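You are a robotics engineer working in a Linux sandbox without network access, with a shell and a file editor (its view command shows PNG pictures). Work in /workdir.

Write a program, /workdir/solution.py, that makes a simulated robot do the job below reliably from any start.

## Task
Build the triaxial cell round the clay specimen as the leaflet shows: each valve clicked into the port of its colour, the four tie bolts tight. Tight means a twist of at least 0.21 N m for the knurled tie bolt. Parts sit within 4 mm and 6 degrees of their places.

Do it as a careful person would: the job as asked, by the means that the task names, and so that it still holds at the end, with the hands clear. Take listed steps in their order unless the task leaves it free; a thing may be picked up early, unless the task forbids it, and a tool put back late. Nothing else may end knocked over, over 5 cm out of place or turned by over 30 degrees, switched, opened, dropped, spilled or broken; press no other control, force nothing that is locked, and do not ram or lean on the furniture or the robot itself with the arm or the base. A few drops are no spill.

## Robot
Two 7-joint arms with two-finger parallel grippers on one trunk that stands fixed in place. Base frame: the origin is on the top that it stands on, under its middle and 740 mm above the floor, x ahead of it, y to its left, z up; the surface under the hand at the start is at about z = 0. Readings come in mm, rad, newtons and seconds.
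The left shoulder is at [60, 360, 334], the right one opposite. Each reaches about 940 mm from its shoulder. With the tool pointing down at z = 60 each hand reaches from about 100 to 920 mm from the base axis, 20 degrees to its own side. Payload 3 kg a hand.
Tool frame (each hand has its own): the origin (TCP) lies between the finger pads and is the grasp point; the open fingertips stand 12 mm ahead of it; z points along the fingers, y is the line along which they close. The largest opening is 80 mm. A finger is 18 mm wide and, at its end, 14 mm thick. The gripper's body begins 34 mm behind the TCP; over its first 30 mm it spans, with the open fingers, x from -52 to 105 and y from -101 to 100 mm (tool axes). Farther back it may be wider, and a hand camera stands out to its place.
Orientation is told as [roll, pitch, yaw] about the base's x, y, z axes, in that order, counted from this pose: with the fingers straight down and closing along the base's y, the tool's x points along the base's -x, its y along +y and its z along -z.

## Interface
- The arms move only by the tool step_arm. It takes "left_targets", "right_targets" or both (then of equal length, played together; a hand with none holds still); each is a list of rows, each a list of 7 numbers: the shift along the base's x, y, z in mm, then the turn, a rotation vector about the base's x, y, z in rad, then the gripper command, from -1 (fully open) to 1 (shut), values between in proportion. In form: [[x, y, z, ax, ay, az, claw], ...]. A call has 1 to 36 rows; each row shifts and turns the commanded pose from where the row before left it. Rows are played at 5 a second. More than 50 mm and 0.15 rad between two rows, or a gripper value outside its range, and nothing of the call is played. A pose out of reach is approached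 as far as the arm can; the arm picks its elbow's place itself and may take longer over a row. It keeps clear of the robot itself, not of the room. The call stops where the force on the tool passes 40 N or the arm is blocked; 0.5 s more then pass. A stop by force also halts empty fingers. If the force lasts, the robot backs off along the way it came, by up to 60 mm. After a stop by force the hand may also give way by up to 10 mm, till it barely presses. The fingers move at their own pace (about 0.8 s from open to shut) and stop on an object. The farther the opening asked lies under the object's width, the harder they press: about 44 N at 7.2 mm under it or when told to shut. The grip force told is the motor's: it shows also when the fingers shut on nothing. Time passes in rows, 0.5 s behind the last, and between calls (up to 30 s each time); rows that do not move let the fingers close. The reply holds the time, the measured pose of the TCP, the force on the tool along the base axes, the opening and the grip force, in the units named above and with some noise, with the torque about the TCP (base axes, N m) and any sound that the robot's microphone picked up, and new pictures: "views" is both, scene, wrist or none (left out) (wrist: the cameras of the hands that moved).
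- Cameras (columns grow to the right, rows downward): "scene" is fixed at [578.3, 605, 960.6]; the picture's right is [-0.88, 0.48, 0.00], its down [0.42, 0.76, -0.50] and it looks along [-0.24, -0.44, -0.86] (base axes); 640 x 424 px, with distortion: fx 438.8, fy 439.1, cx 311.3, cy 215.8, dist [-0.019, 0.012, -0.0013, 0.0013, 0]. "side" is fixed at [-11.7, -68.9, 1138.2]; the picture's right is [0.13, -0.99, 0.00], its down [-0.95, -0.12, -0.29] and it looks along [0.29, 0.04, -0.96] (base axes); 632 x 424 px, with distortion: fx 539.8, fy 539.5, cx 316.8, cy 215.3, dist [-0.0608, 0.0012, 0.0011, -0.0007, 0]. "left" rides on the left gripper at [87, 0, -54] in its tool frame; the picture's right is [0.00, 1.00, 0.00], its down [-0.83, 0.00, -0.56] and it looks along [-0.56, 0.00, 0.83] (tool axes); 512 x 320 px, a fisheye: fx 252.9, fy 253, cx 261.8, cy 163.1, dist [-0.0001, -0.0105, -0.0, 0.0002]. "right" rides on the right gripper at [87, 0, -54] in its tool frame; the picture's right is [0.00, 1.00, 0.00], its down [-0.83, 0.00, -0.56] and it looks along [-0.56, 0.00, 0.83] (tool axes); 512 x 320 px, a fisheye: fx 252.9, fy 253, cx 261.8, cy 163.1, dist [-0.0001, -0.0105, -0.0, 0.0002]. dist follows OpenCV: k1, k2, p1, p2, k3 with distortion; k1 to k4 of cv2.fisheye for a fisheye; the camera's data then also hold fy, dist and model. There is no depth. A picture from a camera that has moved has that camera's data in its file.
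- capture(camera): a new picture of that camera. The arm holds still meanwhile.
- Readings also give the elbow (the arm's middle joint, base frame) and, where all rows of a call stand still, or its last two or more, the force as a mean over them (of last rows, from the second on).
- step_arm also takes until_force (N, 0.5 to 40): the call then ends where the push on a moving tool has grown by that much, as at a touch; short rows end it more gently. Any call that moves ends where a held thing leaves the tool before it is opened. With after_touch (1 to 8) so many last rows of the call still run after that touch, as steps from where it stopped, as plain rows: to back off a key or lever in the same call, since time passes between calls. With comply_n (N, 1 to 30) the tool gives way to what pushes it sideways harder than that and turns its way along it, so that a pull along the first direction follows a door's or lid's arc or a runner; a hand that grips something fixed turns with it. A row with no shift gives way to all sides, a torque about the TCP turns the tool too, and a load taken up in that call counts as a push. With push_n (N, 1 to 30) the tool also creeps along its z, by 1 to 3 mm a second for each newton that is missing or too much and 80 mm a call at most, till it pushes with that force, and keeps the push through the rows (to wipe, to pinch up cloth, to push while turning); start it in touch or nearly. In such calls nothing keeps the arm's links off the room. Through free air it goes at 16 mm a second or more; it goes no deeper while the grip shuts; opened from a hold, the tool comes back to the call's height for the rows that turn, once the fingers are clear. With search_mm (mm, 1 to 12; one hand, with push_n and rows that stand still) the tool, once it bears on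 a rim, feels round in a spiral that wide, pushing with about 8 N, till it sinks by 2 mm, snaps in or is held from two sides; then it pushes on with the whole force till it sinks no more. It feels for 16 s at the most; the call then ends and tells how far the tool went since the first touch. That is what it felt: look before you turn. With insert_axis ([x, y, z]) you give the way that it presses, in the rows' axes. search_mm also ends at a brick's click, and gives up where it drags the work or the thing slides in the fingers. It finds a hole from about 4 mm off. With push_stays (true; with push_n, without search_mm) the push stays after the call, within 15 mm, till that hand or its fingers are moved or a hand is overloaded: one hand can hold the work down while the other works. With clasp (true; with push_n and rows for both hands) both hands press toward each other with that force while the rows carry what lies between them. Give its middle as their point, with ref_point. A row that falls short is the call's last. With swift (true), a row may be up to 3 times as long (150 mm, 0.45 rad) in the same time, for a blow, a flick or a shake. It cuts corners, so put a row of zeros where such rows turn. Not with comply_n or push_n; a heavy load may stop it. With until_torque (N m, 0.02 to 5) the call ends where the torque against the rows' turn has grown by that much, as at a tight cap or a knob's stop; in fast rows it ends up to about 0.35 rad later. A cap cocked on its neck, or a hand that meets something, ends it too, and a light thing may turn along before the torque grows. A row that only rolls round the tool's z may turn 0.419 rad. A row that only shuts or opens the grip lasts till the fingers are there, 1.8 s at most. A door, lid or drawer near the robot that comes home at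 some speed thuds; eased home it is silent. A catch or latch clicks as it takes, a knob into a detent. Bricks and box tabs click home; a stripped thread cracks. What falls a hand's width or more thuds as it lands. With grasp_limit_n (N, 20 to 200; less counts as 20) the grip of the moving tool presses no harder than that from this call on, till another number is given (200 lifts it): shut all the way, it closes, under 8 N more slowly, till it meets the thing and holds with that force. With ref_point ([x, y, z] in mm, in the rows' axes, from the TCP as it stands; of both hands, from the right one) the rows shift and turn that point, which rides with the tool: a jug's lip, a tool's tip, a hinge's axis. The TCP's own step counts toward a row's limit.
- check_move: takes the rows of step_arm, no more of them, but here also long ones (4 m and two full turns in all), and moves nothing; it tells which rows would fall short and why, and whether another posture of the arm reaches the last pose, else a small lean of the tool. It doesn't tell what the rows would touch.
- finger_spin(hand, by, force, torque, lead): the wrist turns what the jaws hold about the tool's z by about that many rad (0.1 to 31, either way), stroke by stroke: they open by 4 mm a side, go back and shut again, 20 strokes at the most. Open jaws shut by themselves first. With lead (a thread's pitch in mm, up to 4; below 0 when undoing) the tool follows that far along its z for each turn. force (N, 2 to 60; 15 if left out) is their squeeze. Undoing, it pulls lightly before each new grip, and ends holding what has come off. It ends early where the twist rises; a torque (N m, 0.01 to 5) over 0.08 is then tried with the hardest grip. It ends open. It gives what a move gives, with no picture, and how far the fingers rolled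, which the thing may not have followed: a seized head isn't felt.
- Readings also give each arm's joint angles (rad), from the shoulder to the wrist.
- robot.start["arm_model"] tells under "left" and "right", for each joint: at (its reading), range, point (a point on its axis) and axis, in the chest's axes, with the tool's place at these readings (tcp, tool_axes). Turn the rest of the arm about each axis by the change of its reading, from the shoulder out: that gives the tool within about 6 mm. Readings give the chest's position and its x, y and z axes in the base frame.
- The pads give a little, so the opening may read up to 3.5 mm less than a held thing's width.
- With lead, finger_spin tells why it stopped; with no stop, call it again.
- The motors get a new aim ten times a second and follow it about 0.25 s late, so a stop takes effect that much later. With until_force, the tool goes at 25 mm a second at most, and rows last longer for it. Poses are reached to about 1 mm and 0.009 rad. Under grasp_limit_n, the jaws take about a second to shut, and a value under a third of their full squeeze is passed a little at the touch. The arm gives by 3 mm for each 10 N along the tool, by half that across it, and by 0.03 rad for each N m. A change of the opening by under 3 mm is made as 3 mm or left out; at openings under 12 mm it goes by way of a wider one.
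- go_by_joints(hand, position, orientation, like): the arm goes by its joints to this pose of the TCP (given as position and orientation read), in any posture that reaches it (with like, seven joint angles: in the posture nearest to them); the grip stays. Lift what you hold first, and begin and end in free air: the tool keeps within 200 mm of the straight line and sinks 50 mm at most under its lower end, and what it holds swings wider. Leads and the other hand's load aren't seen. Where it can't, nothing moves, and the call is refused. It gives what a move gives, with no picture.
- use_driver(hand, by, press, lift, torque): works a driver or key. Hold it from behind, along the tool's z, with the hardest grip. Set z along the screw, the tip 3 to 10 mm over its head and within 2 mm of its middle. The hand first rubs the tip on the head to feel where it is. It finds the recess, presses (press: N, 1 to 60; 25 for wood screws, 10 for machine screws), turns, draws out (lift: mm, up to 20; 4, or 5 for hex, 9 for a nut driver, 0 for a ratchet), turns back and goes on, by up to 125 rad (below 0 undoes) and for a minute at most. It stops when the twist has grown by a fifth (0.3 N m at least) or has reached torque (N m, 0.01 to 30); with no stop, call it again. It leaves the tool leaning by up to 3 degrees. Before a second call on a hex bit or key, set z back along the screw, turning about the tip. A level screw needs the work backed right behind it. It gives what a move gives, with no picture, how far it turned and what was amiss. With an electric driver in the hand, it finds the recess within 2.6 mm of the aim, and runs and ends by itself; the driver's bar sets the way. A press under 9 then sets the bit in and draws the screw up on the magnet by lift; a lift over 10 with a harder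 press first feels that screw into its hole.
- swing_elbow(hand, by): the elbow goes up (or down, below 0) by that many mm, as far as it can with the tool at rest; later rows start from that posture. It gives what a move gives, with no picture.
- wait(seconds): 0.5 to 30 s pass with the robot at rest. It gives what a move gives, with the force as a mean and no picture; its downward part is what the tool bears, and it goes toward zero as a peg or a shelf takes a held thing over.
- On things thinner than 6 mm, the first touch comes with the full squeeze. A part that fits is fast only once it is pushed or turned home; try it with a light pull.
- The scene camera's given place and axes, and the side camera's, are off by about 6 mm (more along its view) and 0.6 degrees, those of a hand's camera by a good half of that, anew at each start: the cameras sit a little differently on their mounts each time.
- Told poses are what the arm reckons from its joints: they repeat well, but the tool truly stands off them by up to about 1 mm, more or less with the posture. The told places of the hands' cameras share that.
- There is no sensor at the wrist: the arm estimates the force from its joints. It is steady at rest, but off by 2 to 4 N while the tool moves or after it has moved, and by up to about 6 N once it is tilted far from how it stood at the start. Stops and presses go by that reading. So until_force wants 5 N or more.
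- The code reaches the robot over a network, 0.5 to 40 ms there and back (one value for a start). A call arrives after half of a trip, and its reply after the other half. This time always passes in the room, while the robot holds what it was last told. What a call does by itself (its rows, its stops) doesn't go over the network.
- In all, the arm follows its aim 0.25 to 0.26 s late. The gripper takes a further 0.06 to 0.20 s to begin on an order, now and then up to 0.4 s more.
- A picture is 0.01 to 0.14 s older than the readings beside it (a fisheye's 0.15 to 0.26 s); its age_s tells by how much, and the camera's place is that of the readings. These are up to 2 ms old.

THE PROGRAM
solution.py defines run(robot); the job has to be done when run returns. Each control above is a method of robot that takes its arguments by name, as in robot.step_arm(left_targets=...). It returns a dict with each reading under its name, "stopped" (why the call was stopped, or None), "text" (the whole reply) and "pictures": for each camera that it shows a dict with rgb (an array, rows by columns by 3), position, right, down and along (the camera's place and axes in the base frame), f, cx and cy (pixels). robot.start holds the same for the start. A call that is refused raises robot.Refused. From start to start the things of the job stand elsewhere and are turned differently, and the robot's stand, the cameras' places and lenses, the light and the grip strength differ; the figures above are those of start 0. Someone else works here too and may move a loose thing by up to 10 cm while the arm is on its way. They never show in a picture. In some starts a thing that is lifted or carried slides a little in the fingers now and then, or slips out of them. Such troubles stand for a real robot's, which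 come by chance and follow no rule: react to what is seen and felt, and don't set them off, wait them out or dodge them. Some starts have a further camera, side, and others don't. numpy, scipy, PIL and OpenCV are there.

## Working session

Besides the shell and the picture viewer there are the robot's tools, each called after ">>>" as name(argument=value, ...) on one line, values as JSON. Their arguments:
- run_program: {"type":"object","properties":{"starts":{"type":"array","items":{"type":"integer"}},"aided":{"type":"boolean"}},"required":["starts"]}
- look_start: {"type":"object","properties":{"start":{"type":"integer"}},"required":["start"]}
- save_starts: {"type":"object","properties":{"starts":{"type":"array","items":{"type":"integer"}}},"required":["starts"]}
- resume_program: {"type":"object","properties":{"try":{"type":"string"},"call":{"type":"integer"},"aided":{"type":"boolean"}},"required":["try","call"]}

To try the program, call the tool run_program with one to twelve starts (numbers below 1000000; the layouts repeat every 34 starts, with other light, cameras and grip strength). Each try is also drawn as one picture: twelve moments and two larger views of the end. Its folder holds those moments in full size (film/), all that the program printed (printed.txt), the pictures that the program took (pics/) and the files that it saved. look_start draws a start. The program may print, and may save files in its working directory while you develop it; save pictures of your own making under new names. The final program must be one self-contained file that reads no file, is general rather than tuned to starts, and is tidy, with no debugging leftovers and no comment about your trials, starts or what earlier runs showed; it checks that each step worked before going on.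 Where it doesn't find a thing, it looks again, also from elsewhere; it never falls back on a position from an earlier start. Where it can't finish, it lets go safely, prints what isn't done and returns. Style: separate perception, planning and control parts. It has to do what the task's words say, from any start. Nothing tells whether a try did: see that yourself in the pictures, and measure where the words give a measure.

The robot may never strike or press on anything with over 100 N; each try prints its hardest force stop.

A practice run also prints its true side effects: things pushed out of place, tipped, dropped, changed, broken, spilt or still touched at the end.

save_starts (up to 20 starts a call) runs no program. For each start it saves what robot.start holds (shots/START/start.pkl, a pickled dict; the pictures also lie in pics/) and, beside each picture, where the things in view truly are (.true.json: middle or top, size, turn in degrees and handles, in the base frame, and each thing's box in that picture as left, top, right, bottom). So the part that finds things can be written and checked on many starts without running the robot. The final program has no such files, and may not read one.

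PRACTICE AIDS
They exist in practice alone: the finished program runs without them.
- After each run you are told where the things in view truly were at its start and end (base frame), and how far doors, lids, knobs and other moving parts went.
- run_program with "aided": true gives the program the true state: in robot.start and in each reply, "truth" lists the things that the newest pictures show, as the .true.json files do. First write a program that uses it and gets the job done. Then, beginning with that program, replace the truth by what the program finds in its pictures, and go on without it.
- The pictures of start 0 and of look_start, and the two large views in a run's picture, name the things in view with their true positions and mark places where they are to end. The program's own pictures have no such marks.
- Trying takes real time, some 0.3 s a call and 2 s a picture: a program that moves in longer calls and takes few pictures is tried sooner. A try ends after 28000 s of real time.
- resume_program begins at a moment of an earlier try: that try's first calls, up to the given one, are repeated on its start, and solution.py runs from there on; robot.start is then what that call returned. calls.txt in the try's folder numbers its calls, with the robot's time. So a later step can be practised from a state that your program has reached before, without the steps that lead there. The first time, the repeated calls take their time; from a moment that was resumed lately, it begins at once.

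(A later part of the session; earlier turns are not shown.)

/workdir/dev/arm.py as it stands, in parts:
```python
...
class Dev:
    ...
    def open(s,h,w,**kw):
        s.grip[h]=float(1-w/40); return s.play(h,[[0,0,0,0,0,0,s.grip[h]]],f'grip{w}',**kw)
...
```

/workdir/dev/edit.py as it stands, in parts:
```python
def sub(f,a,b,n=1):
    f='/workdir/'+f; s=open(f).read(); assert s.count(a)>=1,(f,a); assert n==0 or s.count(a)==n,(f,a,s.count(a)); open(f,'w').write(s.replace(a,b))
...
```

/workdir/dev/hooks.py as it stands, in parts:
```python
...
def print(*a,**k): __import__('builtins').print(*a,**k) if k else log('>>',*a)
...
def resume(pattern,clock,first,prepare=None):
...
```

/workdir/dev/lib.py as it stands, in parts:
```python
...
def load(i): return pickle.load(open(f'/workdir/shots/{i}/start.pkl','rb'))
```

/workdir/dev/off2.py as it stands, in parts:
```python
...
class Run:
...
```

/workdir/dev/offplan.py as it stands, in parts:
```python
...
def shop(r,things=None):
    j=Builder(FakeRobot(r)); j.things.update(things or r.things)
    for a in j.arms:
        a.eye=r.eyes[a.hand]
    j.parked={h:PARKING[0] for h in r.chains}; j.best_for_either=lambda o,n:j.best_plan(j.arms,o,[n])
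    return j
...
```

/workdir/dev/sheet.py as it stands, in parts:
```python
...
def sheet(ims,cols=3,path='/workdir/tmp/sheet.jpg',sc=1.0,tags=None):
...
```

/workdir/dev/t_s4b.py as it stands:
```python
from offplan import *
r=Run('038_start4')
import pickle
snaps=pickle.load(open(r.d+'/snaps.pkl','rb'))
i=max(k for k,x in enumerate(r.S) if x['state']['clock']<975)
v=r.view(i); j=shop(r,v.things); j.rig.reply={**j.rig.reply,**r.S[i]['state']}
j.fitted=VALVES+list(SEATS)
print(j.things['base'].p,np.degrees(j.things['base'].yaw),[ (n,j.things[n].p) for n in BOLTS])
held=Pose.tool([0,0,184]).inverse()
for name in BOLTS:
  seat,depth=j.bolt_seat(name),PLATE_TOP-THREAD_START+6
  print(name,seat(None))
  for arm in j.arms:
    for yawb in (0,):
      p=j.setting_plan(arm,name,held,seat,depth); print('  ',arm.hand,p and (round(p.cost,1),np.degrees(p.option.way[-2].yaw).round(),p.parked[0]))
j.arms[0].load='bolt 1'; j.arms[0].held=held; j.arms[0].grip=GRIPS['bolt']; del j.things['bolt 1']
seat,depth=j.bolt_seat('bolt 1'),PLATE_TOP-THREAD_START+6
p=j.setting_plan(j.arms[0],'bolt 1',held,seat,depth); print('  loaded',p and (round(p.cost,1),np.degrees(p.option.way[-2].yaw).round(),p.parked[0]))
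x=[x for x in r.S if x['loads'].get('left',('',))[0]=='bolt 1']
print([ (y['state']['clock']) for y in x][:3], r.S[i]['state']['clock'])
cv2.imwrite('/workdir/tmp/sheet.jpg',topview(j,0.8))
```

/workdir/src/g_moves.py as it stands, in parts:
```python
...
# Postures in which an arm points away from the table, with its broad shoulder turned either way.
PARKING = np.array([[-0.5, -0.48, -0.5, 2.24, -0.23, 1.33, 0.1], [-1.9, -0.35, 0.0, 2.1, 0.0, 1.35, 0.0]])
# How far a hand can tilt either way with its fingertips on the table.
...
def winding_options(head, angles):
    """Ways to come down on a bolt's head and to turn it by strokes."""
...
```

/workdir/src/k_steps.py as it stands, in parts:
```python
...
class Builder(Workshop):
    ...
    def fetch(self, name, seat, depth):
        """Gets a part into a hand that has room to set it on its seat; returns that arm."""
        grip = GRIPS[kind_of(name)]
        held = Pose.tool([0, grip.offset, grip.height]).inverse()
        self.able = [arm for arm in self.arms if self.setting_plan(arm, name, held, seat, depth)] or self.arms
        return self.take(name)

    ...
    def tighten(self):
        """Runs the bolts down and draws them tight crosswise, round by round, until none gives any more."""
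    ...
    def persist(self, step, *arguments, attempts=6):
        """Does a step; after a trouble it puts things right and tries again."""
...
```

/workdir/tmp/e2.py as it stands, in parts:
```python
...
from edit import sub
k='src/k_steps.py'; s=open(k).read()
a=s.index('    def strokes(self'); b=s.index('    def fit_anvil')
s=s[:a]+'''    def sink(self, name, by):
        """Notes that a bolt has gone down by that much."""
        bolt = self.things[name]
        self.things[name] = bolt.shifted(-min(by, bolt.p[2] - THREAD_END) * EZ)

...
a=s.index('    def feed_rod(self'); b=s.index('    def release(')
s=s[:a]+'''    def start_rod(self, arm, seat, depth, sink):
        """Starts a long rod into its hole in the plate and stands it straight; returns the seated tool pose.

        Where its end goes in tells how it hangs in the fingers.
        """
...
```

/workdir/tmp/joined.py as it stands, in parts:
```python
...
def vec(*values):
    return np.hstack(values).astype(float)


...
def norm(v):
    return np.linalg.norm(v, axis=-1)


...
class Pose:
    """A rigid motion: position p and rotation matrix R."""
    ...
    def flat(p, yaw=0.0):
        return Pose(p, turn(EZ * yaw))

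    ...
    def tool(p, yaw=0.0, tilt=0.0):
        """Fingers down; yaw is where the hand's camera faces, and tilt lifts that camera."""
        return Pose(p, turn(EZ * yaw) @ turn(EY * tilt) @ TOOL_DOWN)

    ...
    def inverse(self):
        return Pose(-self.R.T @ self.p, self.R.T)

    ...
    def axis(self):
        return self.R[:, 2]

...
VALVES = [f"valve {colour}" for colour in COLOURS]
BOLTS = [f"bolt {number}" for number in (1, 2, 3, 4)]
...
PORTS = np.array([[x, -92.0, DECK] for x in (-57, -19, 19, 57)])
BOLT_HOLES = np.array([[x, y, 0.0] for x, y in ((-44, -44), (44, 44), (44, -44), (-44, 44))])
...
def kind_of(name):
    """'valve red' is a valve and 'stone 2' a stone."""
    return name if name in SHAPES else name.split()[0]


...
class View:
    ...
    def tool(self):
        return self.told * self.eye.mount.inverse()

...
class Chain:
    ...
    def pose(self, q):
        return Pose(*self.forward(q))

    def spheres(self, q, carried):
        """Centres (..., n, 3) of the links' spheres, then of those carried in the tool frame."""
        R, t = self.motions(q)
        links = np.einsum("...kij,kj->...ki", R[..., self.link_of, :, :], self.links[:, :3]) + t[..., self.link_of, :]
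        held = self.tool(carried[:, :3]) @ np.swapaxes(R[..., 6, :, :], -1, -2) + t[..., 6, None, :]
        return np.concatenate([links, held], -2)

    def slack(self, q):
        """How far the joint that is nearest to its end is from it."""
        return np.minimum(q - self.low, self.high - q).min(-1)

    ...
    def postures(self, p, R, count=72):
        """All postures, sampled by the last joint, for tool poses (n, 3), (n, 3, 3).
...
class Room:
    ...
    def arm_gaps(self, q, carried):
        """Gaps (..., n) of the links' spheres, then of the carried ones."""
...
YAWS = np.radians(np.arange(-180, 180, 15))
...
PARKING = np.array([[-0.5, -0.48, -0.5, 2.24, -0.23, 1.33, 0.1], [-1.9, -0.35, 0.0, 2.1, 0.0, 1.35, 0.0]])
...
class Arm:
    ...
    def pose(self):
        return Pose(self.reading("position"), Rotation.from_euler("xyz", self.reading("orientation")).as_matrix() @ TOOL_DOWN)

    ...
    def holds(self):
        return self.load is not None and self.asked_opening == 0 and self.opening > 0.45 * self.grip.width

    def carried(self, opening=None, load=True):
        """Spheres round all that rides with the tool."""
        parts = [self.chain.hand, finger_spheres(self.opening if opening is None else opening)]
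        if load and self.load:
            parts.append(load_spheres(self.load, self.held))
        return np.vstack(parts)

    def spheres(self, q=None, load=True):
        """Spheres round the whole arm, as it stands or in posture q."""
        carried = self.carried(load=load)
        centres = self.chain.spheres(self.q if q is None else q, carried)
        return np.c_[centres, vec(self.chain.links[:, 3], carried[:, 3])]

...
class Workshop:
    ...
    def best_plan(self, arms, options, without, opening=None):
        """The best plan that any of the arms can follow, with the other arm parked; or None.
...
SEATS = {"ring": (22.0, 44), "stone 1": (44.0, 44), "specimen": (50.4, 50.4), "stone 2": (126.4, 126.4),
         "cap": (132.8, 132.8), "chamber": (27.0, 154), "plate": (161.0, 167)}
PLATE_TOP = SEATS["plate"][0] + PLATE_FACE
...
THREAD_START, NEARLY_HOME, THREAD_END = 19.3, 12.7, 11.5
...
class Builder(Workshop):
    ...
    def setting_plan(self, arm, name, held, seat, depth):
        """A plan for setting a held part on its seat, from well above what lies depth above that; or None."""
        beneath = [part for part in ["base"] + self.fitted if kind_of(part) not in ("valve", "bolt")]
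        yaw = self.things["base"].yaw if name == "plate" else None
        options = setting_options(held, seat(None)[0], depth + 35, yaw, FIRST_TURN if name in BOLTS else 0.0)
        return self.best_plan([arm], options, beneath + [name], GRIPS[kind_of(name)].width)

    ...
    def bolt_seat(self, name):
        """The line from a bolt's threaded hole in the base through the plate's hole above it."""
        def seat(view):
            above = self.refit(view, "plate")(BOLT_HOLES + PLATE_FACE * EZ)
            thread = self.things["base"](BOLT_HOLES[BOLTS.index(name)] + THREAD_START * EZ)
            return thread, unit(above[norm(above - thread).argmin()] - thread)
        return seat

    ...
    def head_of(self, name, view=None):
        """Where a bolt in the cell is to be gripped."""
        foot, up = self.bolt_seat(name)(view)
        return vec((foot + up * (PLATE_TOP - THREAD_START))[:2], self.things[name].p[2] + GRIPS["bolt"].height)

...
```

```bash
cd /workdir/dev; cat t_lay.py | head -60; cat ../src/e_kin.py
```

```text
from t_near4 import *
L={k:{n:Pose(*t) for n,t in T.items()} for k,T in pickle.load(open('/workdir/tmp/layouts.pkl','rb')).items()}
def why(k,n,f,top=4):
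    j.things.clear(); j.things.update(L[k]); O=f(n,j.things[n]); arm=j.arms[0]; res=[]
    room=j.rig.room(arm,[n],j.parked['right'])
    for o in O:
        car=arm.carried(o.note.opening,False); p,R=between(o.way,4); e=ease(room.tool_gaps(p,R,car),car[:,3]).min(); res.append(e)
    res=np.array(res); print(k,n,j.things[n].p,len(O),(res>3).sum())
    for i in np.argsort(-res)[:top]:
        t=O[i].way[-2]; print('   ',round(res[i],1),t.p,'yaw',np.degrees(bearing(t.R[:,1])-np.pi/2).round(),'tilt',np.arcsin(t.R[2,0]).round(2),'lean',np.arcsin(t.R[2,1]).round(2),{a:(float(b[0]),b[1]) for a,b in blockers(j,arm,t,O[i].note.opening,[n]).items()},[[round(float(p.cost),1) for p in j.plans(a,[O[i]],[n],O[i].note.opening,other_q=j.parked[j.rig.other(a).hand])] for a in j.arms])
if __name__=='__main__':
    ims=[]
    for k in(4,7,0,12,25,10):
        j.things.clear(); j.things.update(L[k]); im=topview(j,0.8)[100:,150:-100].copy(); cv2.putText(im,str(k),(10,30),0,1,(0,0,0)); ims.append(cv2.resize(im,None,fx=0.8,fy=0.8))
    cv2.imwrite('/workdir/tmp/sheet.jpg',np.vstack([np.hstack(ims[i:i+2]) for i in(0,2,4)]))
def diagnose(arm,t,opening,without,top=3):
    room=j.rig.room(arm,without,j.parked[j.rig.other(arm).hand]); ch=arm.chain; car=arm.carried(opening,False); radii=vec(ch.links[:,3],car[:,3]); link=vec(ch.link_of,np.full(len(car),7))
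    _,Q=ch.postures(t.p[None],t.R[None])
    if not len(Q): return 'no posture'
    sl=ch.slack(Q); g=room.arm_gaps(Q,car)[0]; e=g*np.interp(radii,[5,12,25,45],[3.5,1.5,1.3,0.6]); out=[]
    for i in np.argsort(-np.minimum(e.min(1),(sl-0.04)*200))[:top]:
        k=e[i].argmin(); c=ch.spheres(Q[i],car)[k]
        out.append(f"sl{sl[i]:.2f} e{e[i,k]:.0f} link{link[k]:.0f} r{radii[k]:.0f} at{c.round()} q{Q[i].round(1)}")
    return out
# ============================================================================
# Planning: the arms, the room and ways through it
# ============================================================================

def beads(a, b, radius, spacing=0.7):
    """Spheres (x, y, z, r) along a line."""
    a, b = np.array(a, float), np.array(b, float)
    count = int(np.ceil(norm(b - a) / (radius * spacing))) + 1
    return np.c_[np.linspace(a, b, count), np.full(count, radius)]


def hand_spheres(side):
    """The gripper's body, its camera and the wrist's last link, in the tool frame."""
    parts = [beads([0, -82, z], [0, 82, z], 23, 0.9) for z in (-58, -84)]
    parts += [beads([x, -94, -42], [x, 94, -42], 9, 1.4) for x in (-12, 12)]
    parts += [beads([0, y, -43], [0, y, -95], 10, 1.5) for y in (-93, 93)]
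    parts += [beads([-41, -8, z], [-41, 8, z], 14, 1.2) for z in (-55, -72)]
    parts += [beads([92, -4, -60], [92, 4, -60], 18), beads([82, 0, -70], [35, 0, -98], 15, 1.2),
              beads([0, 0, -122], [0, 0, -160], 47), beads([0, -70, -126], [0, 74, -126], 25, 1.0),
              beads([0, -98, -85], [0, -98, -118], 14, 1.2)]
    return np.vstack(parts) * [1, -side, 1, 1]


def finger_spheres(opening):
    half = []
    for x in (-5, 5):
        half += [beads([x, 4.5, 7.5], [x, 4.5, -6], 4.7, 1.0), beads([x, 9.5, 7.5], [x, 10.5, -6], 4.7, 1.0)]
    half.append(beads([0, 11, -12], [0, 17, -30], 11.5))
    half = np.vstack(half) + [0, opening / 2, 0, 0]
    return np.vstack([half, half * [1, -1, 1, 1]])


class Chain:
    """One arm's kinematics and shape.  Methods take joint angles as arrays (..., 7)."""

    LEVER = 300.0

    def __init__(self, start, hand):
        model = start["arm_model"][hand]
        chest = Pose(start["chest position"], np.array(start["chest axes"], float).T)
        self.side = 1 if hand == "left" else -1
        self.zero = np.array(model["at"])
        self.low, self.high = np.array(model["range"]).T
        self.points = chest(model["point"])
        self.axes = unit(np.array(model["axis"]) @ chest.R.T)
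        self.tool = chest * Pose(model["tcp"], Rotation.from_matrix(np.array(model["tool_axes"]).T).as_matrix())
        self.shoulder = self.points[0]
        self.skew = np.array([np.cross(np.eye(3), a) for a in self.axes])
        self.link_of, self.links = self._link_spheres()
        self.hand = hand_spheres(self.side)

    def _link_spheres(self):
        shoulder, _, upper, elbow, wrist, _, last = self.points
        axes, inward = self.axes, -self.side * self.axes[5]
        fore = unit(axes[4] * dot(axes[4], wrist - elbow))
        root = wrist - fore * dot(wrist - elbow, fore)
        hub = last + self.tool.axis * dot(wrist - last, self.tool.axis)
        groups = [(0, beads(shoulder - 72 * axes[1], shoulder + 72 * axes[1], 60, 1.2)),
                  (2, beads(shoulder + 0.35 * (upper - shoulder), shoulder + 0.85 * (upper - shoulder), 63)),
                  (3, beads(elbow - 58 * axes[3], elbow + 58 * axes[3], 58, 1.0)),
                  (3, beads(root + 60 * fore, root + 170 * fore, 61)),
                  (4, beads(wrist - 175 * fore + 50 * inward, wrist - 50 * fore + 85 * inward, 44)),
                  (4, beads(wrist, wrist + 76 * inward, 56)),
                  (5, beads(hub - 45 * self.tool.axis, hub + 20 * self.tool.axis, 52)),
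                  (5, beads(wrist, hub, 50)[1:-1])]
        return np.concatenate([[k] * len(g) for k, g in groups]), np.vstack([g for _, g in groups])

    def motions(self, q):
        """How each link has turned and shifted from the model's posture."""
        delta = np.asarray(q, float) - self.zero
        R, t = np.eye(3), np.zeros(3)
        Rs, ts = [], []
        for k in range(7):
            angle = delta[..., k, None, None]
            own = np.eye(3) + np.sin(angle) * self.skew[k] + (1 - np.cos(angle)) * (self.skew[k] @ self.skew[k])
            after = R @ own
            t = t + (R - after) @ self.points[k]
            R = after
            Rs.append(R)
            ts.append(t)
        return np.stack(Rs, -3), np.stack(ts, -2)

    def forward(self, q):
        R, t = self.motions(q)
        return R[..., 6, :, :] @ self.tool.p + t[..., 6, :], R[..., 6, :, :] @ self.tool.R

    def pose(self, q):
        return Pose(*self.forward(q))

    def spheres(self, q, carried):
        """Centres (..., n, 3) of the links' spheres, then of those carried in the tool frame."""
        R, t = self.motions(q)
        links = np.einsum("...kij,kj->...ki", R[..., self.link_of, :, :], self.links[:, :3]) + t[..., self.link_of, :]
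        held = self.tool(carried[:, :3]) @ np.swapaxes(R[..., 6, :, :], -1, -2) + t[..., 6, None, :]
        return np.concatenate([links, held], -2)

    def slack(self, q):
        """How far the joint that is nearest to its end is from it."""
        return np.minimum(q - self.low, self.high - q).min(-1)

    def jacobian(self, q):
        """The tool's position and rotation, and (..., 7, 6) how each joint moves them."""
        Rs, ts = self.motions(q)
        p = Rs[..., 6, :, :] @ self.tool.p + ts[..., 6, :]
        axes = np.einsum("...kij,kj->...ki", Rs, self.axes)
        pivots = np.einsum("...kij,kj->...ki", Rs, self.points) + ts
        J = np.concatenate([np.cross(axes, p[..., None, :] - pivots) / self.LEVER, axes], -1)
        return p, Rs[..., 6, :, :] @ self.tool.R, J

    def track(self, q, p, R, rounds=3):
        """The posture that the arm comes to when its tool makes a short move to (p, R)."""
        for _ in range(rounds):
            here, axes, J = self.jacobian(q)
            error = np.concatenate([(p - here) / self.LEVER, np.cross(axes, R, axis=-2).sum(-1) / 2], -1)
            normal = np.swapaxes(J, -1, -2) @ J + 1e-4 * np.eye(6)
            q = q + (J @ np.linalg.solve(normal, error[..., None]))[..., 0]
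        return q

    def to_ask_for(self, q):
        """go_by_joints lets the elbow drift towards the joints' middles: ask for a little less."""
        swing = np.linalg.svd(self.jacobian(q)[2])[0][:, 6]
        asked = q - 0.06 * swing * (swing @ ((self.low + self.high) / 2 - q))
        return np.clip(asked, self.low + 0.01, self.high - 0.01)

    def postures(self, p, R, count=72):
        """All postures, sampled by the last joint, for tool poses (n, 3), (n, 3, 3).

        Returns the index of the pose that each belongs to, and the joint angles.
        """
        shoulder, _, upper, elbow, wrist, _, last = self.points
        axes = self.axes
        upper_len, fore_len = norm(elbow - shoulder), norm(wrist - elbow)
        roll = np.linspace(self.low[6], self.high[6], count + 2)[1:-1]
        back = turn(np.outer(self.zero[6] - roll, axes[6]))
        whole = (R @ self.tool.R.T)[:, None]
        link6 = whole @ back
        w = (p + whole[:, 0] @ (last - self.tool.p))[:, None] + link6 @ (wrist - last)
        a6, a7 = link6 @ axes[5], link6 @ axes[6]
        reach = norm(w - shoulder)
        line = unit(w - shoulder)
        at_wrist = (reach ** 2 + fore_len ** 2 - upper_len ** 2) / (2 * reach * fore_len)
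        at_shoulder = (reach ** 2 + upper_len ** 2 - fore_len ** 2) / (2 * reach * upper_len)
        fore_sign, upper_sign = np.sign(dot(axes[4], wrist - elbow)), np.sign(dot(axes[2], elbow - shoulder))
        with np.errstate(invalid="ignore", divide="ignore"):
            cone5 = np.arccos(at_wrist) + angle_between(axes[4] * fore_sign, wrist - elbow)
            cone3 = np.arccos(at_shoulder) + angle_between(axes[2] * upper_sign, elbow - shoulder)
            e1 = unit(a6 - line * dot(a6, line)[..., None])
            swing = np.arccos(dot(a6, line) / (np.tan(cone5) * dot(a6, e1)))
        bend = np.sign(dot(axes[3], np.cross(elbow - shoulder, wrist - shoulder)))

        def twist(before, about, after):
            return np.arctan2(dot(np.cross(before, after), about), dot(before, after) - dot(before, about) * dot(after, about))

        found = []
        for way, flip in itertools.product((1, -1), (1, -1)):
            out = e1 * np.cos(swing)[..., None] + way * np.cross(line, e1) * np.sin(swing)[..., None]
            a5 = fore_sign * (line * np.cos(cone5)[..., None] - out * np.sin(cone5)[..., None])
            a3 = upper_sign * (line * np.cos(cone3)[..., None] + out * np.sin(cone3)[..., None])
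            a2 = flip * unit(np.cross(axes[0], a3))
            now = [EX, axes[0], a2, a3, bend * np.cross(out, line), a5, a6, a7]
            then = [EX, *axes]
            q = [self.zero[k] + twist(*now[k:k + 3]) - twist(*then[k:k + 3]) for k in range(6)]
            found.append(np.stack([*q, np.broadcast_to(roll, reach.shape)], -1))
        middle = (self.low + self.high) / 2
        q = middle + wrap(np.concatenate(found, 1) - middle)
        valid = np.nan_to_num(self.slack(q), nan=-1) > 0
        return np.nonzero(valid)[0], q[valid]
```

```bash
cd /workdir/dev; cat >> t_s4b.py <<'E'
j.arms[0].load=None
print([a.chain.shoulder for a in j.arms])
beneath=[p for p in ['base']+j.fitted if kind_of(p) not in('valve','bolt')]+['bolt 1']
def diag(arm,t,opening,without,park,top=1):
    room=j.rig.room(arm,without,park); ch=arm.chain; car=arm.carried(opening,False); radii=vec(ch.links[:,3],car[:,3]); link=vec(ch.link_of,np.full(len(car),7))
    _,Q=ch.postures(t.p[None],t.R[None])
    if not len(Q): return 'no posture'
    sl=ch.slack(Q); g=room.arm_gaps(Q,car)[0]; e=g*np.interp(radii,[5,12,25,45],[3.5,1.5,1.3,0.6]); out=[]
    for i in np.argsort(-np.minimum(e.min(1),(sl-0.04)*200))[:top]:
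        k=e[i].argmin(); c=ch.spheres(Q[i],car)[k]
        out.append(f"sl{sl[i]:.2f} e{e[i,k]:.0f} link{link[k]:.0f} r{radii[k]:.0f} at{c.round()} q{Q[i].round(1)}")
    return out
for arm in j.arms:
  for yaw in YAWS[::3]:
    for z in(203,390):
      print(arm.hand,round(np.degrees(yaw)),z,[diag(arm,Pose.tool([199,200,z],yaw),28,beneath,P_) for P_ in (PARKING if arm.hand=='right' else PARKING[:1])])
E
python3 t_s4b.py | tail -33 | cut -c1-220
```

```text
[array([ 59.8, 359.8, 333.9]), array([  59.8, -360.2,  333.9])]
left -180 203 ['no posture']
left -180 390 [['sl0.25 e36 link0 r60 at[130. 342. 334.] q[-1.3  1.5  2.6  2.7 -0.5  1.8 -1.5]']]
left -135 203 ['no posture']
left -135 390 [['sl0.25 e36 link0 r60 at[130. 343. 334.] q[-1.3  1.5  2.6  2.7 -0.5  1.8 -0.7]']]
left -90 203 ['no posture']
left -90 390 [['sl0.25 e36 link0 r60 at[130. 343. 334.] q[-1.3  1.5  2.6  2.7 -0.5  1.8  0. ]']]
left -45 203 ['no posture']
left -45 390 [['sl0.25 e36 link0 r60 at[130. 343. 334.] q[-1.3  1.5  2.6  2.7 -0.5  1.8  0.8]']]
left 0 203 ['no posture']
left 0 390 [['sl0.25 e36 link0 r60 at[130. 343. 334.] q[-1.3  1.5  2.6  2.7 -0.5  1.8  1.6]']]
left 45 203 ['no posture']
left 45 390 [['sl0.28 e36 link0 r60 at[ 59. 288. 334.] q[ 0.  -1.4  0.5  2.8  0.5  1.7  1. ]']]
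left 90 203 ['no posture']
left 90 390 [['sl0.25 e36 link0 r60 at[130. 342. 334.] q[-1.3  1.5  2.6  2.7 -0.5  1.8 -3.1]']]
left 135 203 ['no posture']
left 135 390 [['sl0.25 e36 link0 r60 at[130. 342. 334.] q[-1.3  1.5  2.6  2.7 -0.5  1.8 -2.3]']]
right -180 203 [['sl0.57 e7 link7 r25 at[199. 270. 329.] q[ 2.3  0.5 -1.   2.1  0.5  0.9 -2.2]'], ['sl0.88 e19 link5 r52 at[199. 200. 455.] q[ 2.   0.3 -0.7  2.1  0.3  0.8 -2. ]']]
right -180 390 [['sl0.24 e36 link0 r60 at[  95. -298.  334.] q[ 2.6  0.3 -1.4  1.8  0.3  1.3 -2. ]'], ['sl0.92 e-1 link5 r52 at[199. 200. 577.] q[ 1.9  0.1 -0.6  1.9  0.   1.2 -1.8]']]
right -135 203 [['sl0.70 e-67 link7 r14 at[130. 269. 321.] q[ 2.2  0.4 -0.9  2.1  0.4  0.8 -2.9]'], ['sl0.86 e19 link5 r52 at[199. 200. 455.] q[ 2.   0.3 -0.7  2.1  0.3  0.8 -2.8]']]
right -135 390 [['sl0.24 e36 link0 r60 at[  95. -298.  334.] q[ 2.6  0.3 -1.4  1.8  0.3  1.3 -2.8]'], ['sl0.20 e-56 link7 r14 at[130. 269. 508.] q[ 2.7  0.4 -1.5  1.8  0.4  1.3 -2.9]']]
right -90 203 [['sl0.08 e-0 link7 r25 at[129. 200. 329.] q[ 2.   0.3 -0.7  2.1  0.3  0.8 -3.6]'], ['sl0.16 e19 link5 r52 at[199. 200. 455.] q[ 1.7  0.3 -0.4  2.1  0.2  0.8 -3.5]']]
right -90 390 [['sl0.31 e36 link0 r60 at[  91. -425.  334.] q[ 0.4  0.1  0.9  1.9 -0.1  1.2 -3.3]'], ['sl0.24 e-6 link7 r25 at[129. 200. 516.] q[ 1.9  0.1 -0.6  1.9  0.   1.2 -3.4]']]
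right -45 203 [['sl0.16 e-13 link7 r18 at[131. 262. 263.] q[ 2.   0.3 -0.7  2.1  0.3  0.8  1.9]'], ['sl0.16 e19 link5 r52 at[199. 200. 455.] q[ 2.   0.3 -0.7  2.1  0.3  0.8  1.9]']]
right -45 390 [['sl0.24 e36 link0 r60 at[  78. -430.  334.] q[ 0.3  1.4  2.1  1.7 -1.3  2.  -3.4]'], ['sl0.08 e-30 link7 r18 at[131. 262. 450.] q[ 2.5  0.2 -1.3  1.8  0.2  1.2  2. ]']]
right 0 203 [['sl0.56 e6 link7 r25 at[199. 274. 329.] q[ 2.3  0.5 -1.   2.1  0.5  0.9  1. ]'], ['sl0.86 e19 link5 r52 at[199. 200. 455.] q[ 2.   0.3 -0.7  2.1  0.3  0.8  1.1]']]
right 0 390 [['sl0.23 e36 link0 r60 at[  95. -297.  334.] q[ 2.6  0.3 -1.4  1.8  0.3  1.3  1.1]'], ['sl0.78 e-1 link5 r52 at[199. 200. 577.] q[ 2.   0.1 -0.7  1.9  0.   1.2  1.3]']]
right 45 203 [['sl0.06 e-55 link7 r10 at[133. 266. 298.] q[-2.8 -0.5 -2.1  2.1 -0.5  0.9  0.9]'], ['sl0.87 e19 link5 r52 at[199. 200. 455.] q[ 2.   0.3 -0.7  2.1  0.3  0.8  0.4]']]
right 45 390 [['sl0.23 e36 link0 r60 at[  95. -297.  334.] q[ 2.6  0.3 -1.4  1.8  0.3  1.3  0.4]'], ['sl0.35 e-49 link7 r10 at[133. 266. 485.] q[ 2.5  0.2 -1.3  1.8  0.2  1.2  0.4]']]
right 90 203 [['sl0.87 e-2 link7 r25 at[125. 200. 329.] q[ 2.   0.3 -0.7  2.1  0.3  0.8 -0.4]'], ['sl0.87 e19 link5 r52 at[199. 200. 455.] q[ 2.   0.3 -0.7  2.1  0.3  0.8 -0.4]']]
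right 90 390 [['sl0.23 e36 link0 r60 at[  95. -297.  334.] q[ 2.6  0.3 -1.4  1.8  0.3  1.3 -0.4]'], ['sl0.88 e-8 link7 r25 at[125. 200. 516.] q[ 2.   0.1 -0.7  1.9  0.   1.2 -0.3]']]
right 135 203 [['sl0.69 e11 link7 r47 at[199. 200. 325.] q[ 2.2  0.4 -0.9  2.1  0.4  0.8 -1.3]'], ['sl0.87 e19 link5 r52 at[199. 200. 455.] q[ 2.   0.3 -0.7  2.1  0.3  0.8 -1.2]']]
right 135 390 [['sl0.24 e36 link0 r60 at[  95. -298.  334.] q[ 2.6  0.3 -1.4  1.8  0.3  1.3 -1.2]'], ['sl0.90 e-1 link5 r52 at[199. 200. 577.] q[ 2.   0.1 -0.7  1.9  0.   1.2 -1.1]']]
```

```bash
cd /workdir/dev; cat > t_park.py <<'E'
from offplan import *
r=Run('038_start4'); j=shop(r)
ch=j.arms[0].chain
print(ch.low,ch.high)
for q in [*PARKING,[-1.9,0.1,0,1.7,0,1.35,0],[-1.9,0.1,0,2.0,0,1.35,0],[-1.9,0.0,0,1.9,0,1.3,0],[-2.3,0.0,0,1.9,0,1.3,0],[-1.9,0.2,0,1.75,0,1.2,0]]:
    q=np.array(q); S=ch.spheres(q,ch.hand); print(q,ch.pose(q).p.round(),ch.pose(q).axis.round(2),'elbow',S[np.flatnonzero(ch.link_of==3)[1]].round(),S.min(0).round(),S.max(0).round())
E
python3 t_park.py; ls ../runs/038_start4 | head -20
```

```text
[-2.86 -1.73 -2.86  0.1  -2.86 -0.58 -3.65] [2.86 1.73 2.86 3.04 2.86 3.12 2.08]
[-0.5  -0.48 -0.5   2.24 -0.23  1.33  0.1 ] [255. 743. 430.] [ 0.    0.01 -1.  ] elbow [-16. 344. 652.] [-77. 297. 334.] [340. 804. 712.]
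[-1.9  -0.35  0.    2.1   0.    1.35  0.  ] [-88. 793. 469.] [-0.01  0.04 -1.  ] elbow [ 88. 337. 659.] [-181.  273.  334.] [128. 833. 730.]
[-1.9   0.1   0.    1.7   0.    1.35  0.  ] [-132.  921.  425.] [ 0.   -0.01 -1.  ] elbow [ 41. 474. 640.] [-225.  337.  334.] [128. 963. 707.]
[-1.9   0.1   0.    2.    0.    1.35  0.  ] [-104.  840.  294.] [ 0.1  -0.29 -0.95] elbow [ 41. 474. 640.] [-209.  337.  330.] [128. 913. 681.]
[-1.9  0.   0.   1.9  0.   1.3  0. ] [-117.  879.  392.] [ 0.02 -0.06 -1.  ] elbow [ 51. 444. 650.] [-212.  337.  334.] [128. 924. 709.]
[-2.3  0.   0.   1.9  0.   1.3  0. ] [-306.  769.  392.] [ 0.04 -0.04 -1.  ] elbow [ 19. 434. 650.] [-385.  312.  334.] [113. 842. 709.]
[-1.9   0.2   0.    1.75  0.    1.2   0.  ] [-140.  944.  354.] [ 0.   -0.01 -1.  ] elbow [ 32. 502. 627.] [-233.  337.  334.] [128. 986. 682.]
calls.txt
end.pkl
film
film.png
log.txt
pics
printed.txt
shots.pkl
snaps.pkl
solution.py
start.pkl
truth_end.pkl
```

View /workdir/start0/pics/000_side.png

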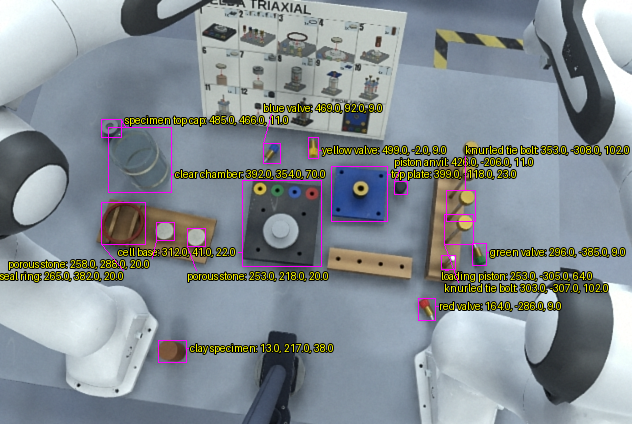

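```bash
cd /workdir; ls runs/038_start4/film | head -20; python3 -c "
import cv2,glob
f=sorted(glob.glob('runs/038_start4/film/*'))
a=[cv2.imread(x) for x in f]; print([x.shape for x in a][:14])
cv2.imwrite('tmp/sheet.jpg',a[6])"
```

```text
00_0s.png
01_34s.png
02_94s.png
03_138s.png
04_174s.png
05_270s.png
06_337s.png
07_467s.png
08_588s.png
09_804s.png
10_941s.png
11_1011s.png
[(400, 640, 3), (400, 640, 3), (400, 640, 3), (400, 640, 3), (400, 640, 3), (400, 640, 3), (400, 640, 3), (400, 640, 3), (400, 640, 3), (400, 640, 3), (400, 640, 3), (400, 640, 3)]
```

View /workdir/tmp/sheet.jpg

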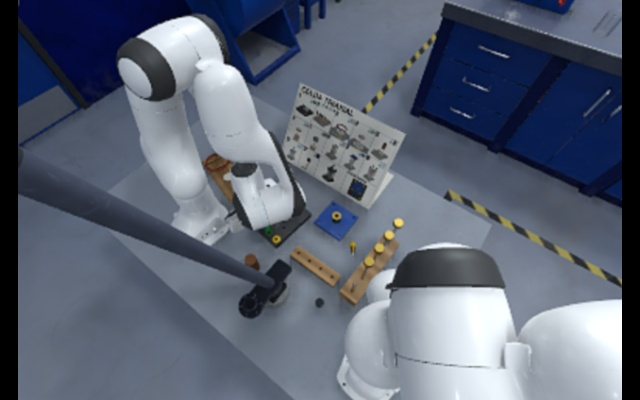

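```bash
cd /workdir; python3 - <<'E'
import sys; sys.path.insert(0,'dev')
from edit import *
sub('src/g_moves.py','[-1.9, -0.35, 0.0, 2.1, 0.0, 1.35, 0.0]','[-1.9, -0.02, 0.0, 2.0, 0.0, 1.25, 0.0]')
E
cat dev/edit.py | head -20; ./build.sh; cd dev; head -20 t_near4.py; cat > t_fit.py <<'E'
from offplan import *
import sys,time
L={k:{n:Pose(*t) for n,t in T.items()} for k,T in pickle.load(open('/workdir/tmp/layouts.pkl','rb')).items()}
r=Run('038_start4'); j=shop(r)
def built(T,base):
    j.things.clear(); j.things.update({n:p for n,p in T.items() if n not in VALVES+list(SEATS)+BOLTS}); j.things['base']=base
    for n,p in zip(VALVES,PORTS): j.things[n]=Pose.flat(vec(base(p)[:2],12),0)
    for n,(h,_) in SEATS.items(): j.things[n]=Pose.flat(vec(base.p[:2],h),base.yaw)
    for n,p in zip(BOLTS,BOLT_HOLES): j.things[n]=Pose.flat(vec(base(p)[:2],19),0)
    j.fitted=VALVES+list(SEATS)
def costs():
    out=[]
    held=Pose.tool([0,0,184]).inverse()
    for name in BOLTS:
        seat,depth=j.bolt_seat(name),PLATE_TOP-THREAD_START+6
        c=[j.setting_plan(a,name,held,seat,depth) for a in j.arms]
        w=j.best_plan(j.arms,winding_options(j.head_of(name),(4.4,3.2,2.0,1.2)),[name])
        out.append('/'.join(f'{p.cost:.0f}' if p else '-' for p in c)+(f' w{w.cost:.0f}' if w else ' wNONE'))
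    return out
if __name__=='__main__':
  for k in sorted(L):
    b=L[k]['base']; 
    if norm(b.p[:2]-(60,360*np.sign(b.p[1])))>330 and b.p[0]>230: continue
    built(L[k],b); print(k,b.p.round(),round(np.degrees(b.yaw)),costs(),flush=True)
  print(sorted((int(T['base'].p[0]),int(T['base'].p[1])) for T in L.values()))
E
time python3 t_fit.py
```

```text
def sub(f,a,b,n=1):
    f='/workdir/'+f; s=open(f).read(); assert s.count(a)>=1,(f,a); assert n==0 or s.count(a)==n,(f,a,s.count(a)); open(f,'w').write(s.replace(a,b))
def cut(f,a,b,new):
    f='/workdir/'+f; s=open(f).read(); i=s.index(a); k=s.index(b,i); open(f,'w').write(s[:i]+new+s[k:])
2705 solution.py
from layouts import *
import time,sys
r=Run('023_start28'); j=shop(r)
def costs(n):
    out=[]
    for f in(grasps,pinches,j.shoves):
        t=time.time(); p=j.best_for_either(f(n,j.things[n]),n); out.append(f"{p.hand[0]}{p.cost:.1f}({p.option.cost:.1f})" if p else '-')
        if f is grasps and p and p.cost<7: break
    return out
if __name__=='__main__':
  L={k:{n:Pose(*t) for n,t in T.items()} for k,T in pickle.load(open('/workdir/tmp/layouts.pkl','rb')).items()}
  for k,T in L.items():
    j.things.clear(); j.things.update(T); s=[]
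    for n in VALVES+list(SEATS)+BOLTS+['piston','anvil']:
        if n not in T: s.append(n+' MISSING'); continue
        c=costs(n)
        if len(c)>1: s.append(f"{n}: {' '.join(c)}")
        if n not in VALVES or n==VALVES[-1]:
            for m in VALVES+[n]: j.things.pop(m,None)
    print(k,' | '.join(s))
4 [238. 148.   0.] -97 ['-/1 w3', '1/1 w3', '2/1 w3', '2/1 w3']
6 [271. 111.   0.] 88 ['0/1 w2', '2/1 w4', '1/1 w3', '1/1 w3']
[(237, 147), (238, 40), (270, 110), (285, 40), (332, -127), (338, 36), (354, 38), (374, -140), (392, -61), (392, 26), (402, 206), (405, 152), (431, 164)]
real	0m13.646s
user	0m13.616s
sys	0m0.228s
```

```bash
cd /workdir/dev; cat > t_fit2.py <<'E'
from t_fit import *
rng=np.random.default_rng(0)
for x,y in((200,100),(200,170),(200,240),(240,230),(280,280),(240,-200),(200,-150),(170,0),(330,330)):
    b=Pose.flat(vec(x,y,0),rng.uniform(-3,3)); built({},b); print((x,y),round(np.degrees(b.yaw)),costs(),flush=True)
E
time python3 t_fit2.py; python3 - <<'E'
import json,glob
o=[]
for k in range(34):
    for f in glob.glob(f'/workdir/shots/{k}/pics/*scene*.true.json')+glob.glob(f'/workdir/shots/{k}/*scene*.true.json'):
        T=json.load(open(f)); T=T if isinstance(T,list) else T.get('things',T)
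        for t in T:
            if t['name']=='cell base': o.append((k,[int(v) for v in t.get('centre',t.get('middle'))[:2]]))
print(o)
E
```

```text
(200, 100) 47 ['1/1 w3', '-/1 w3', '1/1 w3', '2/1 w3']
(200, 170) -79 ['-/1 w6', '2/1 w3', '3/1 w4', '-/1 w5']
(200, 240) -158 ['-/- wNONE', '-/1 w3', '-/- wNONE', '-/1 w5']
(240, 230) -166 ['-/1 w6', '-/1 w3', '-/- wNONE', '2/1 w3']
(280, 280) 108 ['2/1 w3', '-/- wNONE', '-/1 w3', '-/1 w3']
(240, -200) 142 ['0/2 w2', '0/- w6', '0/2 w2', '1/- w6']
(200, -150) 37 ['0/- w5', '0/1 w3', '0/2 w2', '0/- w2']
(170, 0) 79 ['0/1 w3', '1/1 w3', '0/1 w2', '1/1 w3']
(330, 330) 15 ['-/1 w3', '2/- w4', '1/1 w3', '-/- w7']
[(0, [312, 41]), (1, [405, 182]), (2, [331, 38]), (3, [368, -62]), (4, [214, 153]), (5, [314, 40]), (6, [295, 110]), (7, [408, 158]), (8, [337, -152]), (9, [266, 143]), (10, [264, 46]), (11, [400, 132]), (12, [369, 27]), (13, [310, 121]), (14, [327, 165]), (15, [308, 159]), (16, [338, 91]), (17, [351, 127]), (18, [363, 175]), (19, [331, 32]), (20, [300, -159]), (21, [318, 63]), (22, [317, 151]), (23, [296, -16]), (24, [267, 140]), (25, [351, -133]), (26, [416, 85]), (27, [379, 174]), (28, [253, 69]), (29, [209, 8]), (30, [287, 152]), (31, [342, 120]), (32, [399, 159]), (33, [364, 168])]
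real	0m54.783s
user	0m54.060s
sys	0m0.888s
```

```bash
cd /workdir; python3 - <<'E'
import sys; sys.path.insert(0,'dev')
from edit import *
sub('src/k_steps.py','''        held = Pose.tool([0, grip.offset, grip.height]).inverse()
        self.able = [arm for arm in self.arms if self.setting_plan(arm, name, held, seat, depth)] or self.arms
''','''        holds = {arm: arm.held if arm.load == name and arm.grip.use == "fit" else
                 Pose.tool([0, grip.offset, grip.height]).inverse() for arm in self.arms}
        self.able = [arm for arm in self.arms if self.setting_plan(arm, name, holds[arm], seat, depth)] or self.arms
''')
E
cat > tmp/r.py <<'E'
def _go(j):
    for n in BOLTS: j.persist(j.insert_bolt,n)
    j.tighten()
resume('038_start24',819.6,_go)
E
./build.sh dev/hooks.py tmp/x.py tmp/r.py; grep -n "def droop" -A32 src/d3_find.py
```

```text
2868 solution.py
165:def droop(view, bolt):
166-    """How much lower than that pose a bolt seems to be, by where its brass collar ends."""
167-    facing = heading(bearing(bolt.inverse()(view.camera.p)))
168-    drops, across = np.arange(-7, 16, 0.1), np.outer(np.linspace(-2, 2, 7), np.cross(EZ, facing))
169-    points = 7.9 * facing + np.outer(168 - drops, EZ)[:, None] + across
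170-    brass = view.sample(view.layer("yellow"), view.pixels(bolt(points))).mean(1)
171-    return drops[np.cumsum(brass - 0.4).argmax()]
172-
173-
174-def calibrate(views, base):
175-    """Corrects a hand camera's mount by pictures of the base from several sides."""
176-    eye = views[0].eye
177-    spread = vec(4, 4, 4, 0.006, 0.006, 0.006, 20, 20, 0.3)
178-    x = vec(Pose().twist_to(eye.correction), 0, 0, 0)
179-
180-    def posed(x):
181-        return Pose().nudged(x[:6]), base.nudged(vec(x[6:8], 0, 0, 0, x[8]))
182-
183-    def residuals(x):
184-        correction, pose = posed(x)
185-        return np.concatenate([misfit(m, pose, m.view.told * correction) for m in found])
186-
187-    own = []
188-    for view in views:
189-        rough = search([view], LOOKS["base"].rests[0], base(PORTS[0]), 15, count=1)
190-        own.append(measure([view], "base", rough[0][1] if rough else base, vec(9, 9, 5, 0.01, 0.01, 0.05)))
191-    found = [match_edges(v, "base", m.pose, 1.5) for v, m in zip(views, own) if m.quality > 0.5]
192-    if len(found) < 3:
193-        return None
194-    strength = np.concatenate([m.strength for m in found])
195-    for scale in (30, 5, 1.5, 0.7):
196-        x = solve(residuals, strength, x, spread, scale)
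197-    (eye.correction, pose), eye.calibrated = posed(x), True
```

>>> resume_program(try="038_start24", call=578, aided=true)

```text
start 24: the program ran to its end; ended at 1665 s after 836 calls; force stops 1, the hardest at 46 N; side effects: none; picture: runs/045_start24/film.png
truly, at the start (base frame, mm): cell base middle [267.0, 140.0, 22.0], turned 97.0 degrees; porous stone middle [233.0, 386.0, 20.0], turned -71.0 degrees; porous stone middle [255.0, 319.0, 20.0], turned -71.0 degrees; clay specimen middle [433.0, 1.0, 38.0], turned -29.0 degrees; specimen top cap middle [377.0, 289.0, 11.0], turned 118.0 degrees; seal ring middle [202.0, 476.0, 20.0], turned -71.0 degrees; clear chamber middle [412.0, 615.0, 70.0], turned -45.0 degrees; top plate middle [460.0, 135.0, 23.0], turned 95.0 degrees; loading piston middle [215.0, -231.0, 64.0], turned -98.0 degrees; piston anvil middle [307.0, -140.0, 11.0], turned 55.0 degrees; red valve middle [483.0, -91.0, 9.0], turned 23.0 degrees; blue valve middle [494.0, -172.0, 9.0], turned 78.0 degrees; green valve middle [350.0, -84.0, 9.0], turned -50.0 degrees; yellow valve middle [147.0, -31.0, 9.0], turned 159.0 degrees; knurled tie bolt middle [264.0, -238.0, 102.0], turned -98.0 degrees; knurled tie bolt middle [314.0, -245.0, 102.0], turned -98.0 degrees
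truly, at the end (base frame, mm): cell base middle [271.0, 139.0, 22.0], turned 96.0 degrees; clay specimen middle [246.0, 137.0, 88.0], turned -31.0 degrees; seal ring middle [246.0, 137.0, 25.0], turned -128.0 degrees; clear chamber middle [247.0, 137.0, 97.0], turned -87.0 degrees; top plate middle [246.0, 137.0, 184.0], turned 96.0 degrees; loading piston middle [215.0, -231.0, 64.0], turned -98.0 degrees; piston anvil middle [307.0, -140.0, 11.0], turned 55.0 degrees; red valve middle [344.0, 89.0, 35.0], turned 167.0 degrees; blue valve middle [340.0, 127.0, 35.0], turned 102.0 degrees; green valve middle [336.0, 165.0, 35.0], turned 163.0 degrees; yellow valve middle [333.0, 203.0, 35.0], turned 148.0 degrees; knurled tie bolt middle [264.0, -238.0, 102.0], turned -98.0 degrees; knurled tie bolt middle [286.0, 185.0, 115.0], turned -7.0 degrees; knurled tie bolt middle [295.0, 97.0, 114.0], turned -101.0 degrees; knurled tie bolt middle [199.0, 176.0, 114.0], turned 42.0 degrees; valve stand middle [245.0, -55.0, 11.0], turned -90.0 degrees
```

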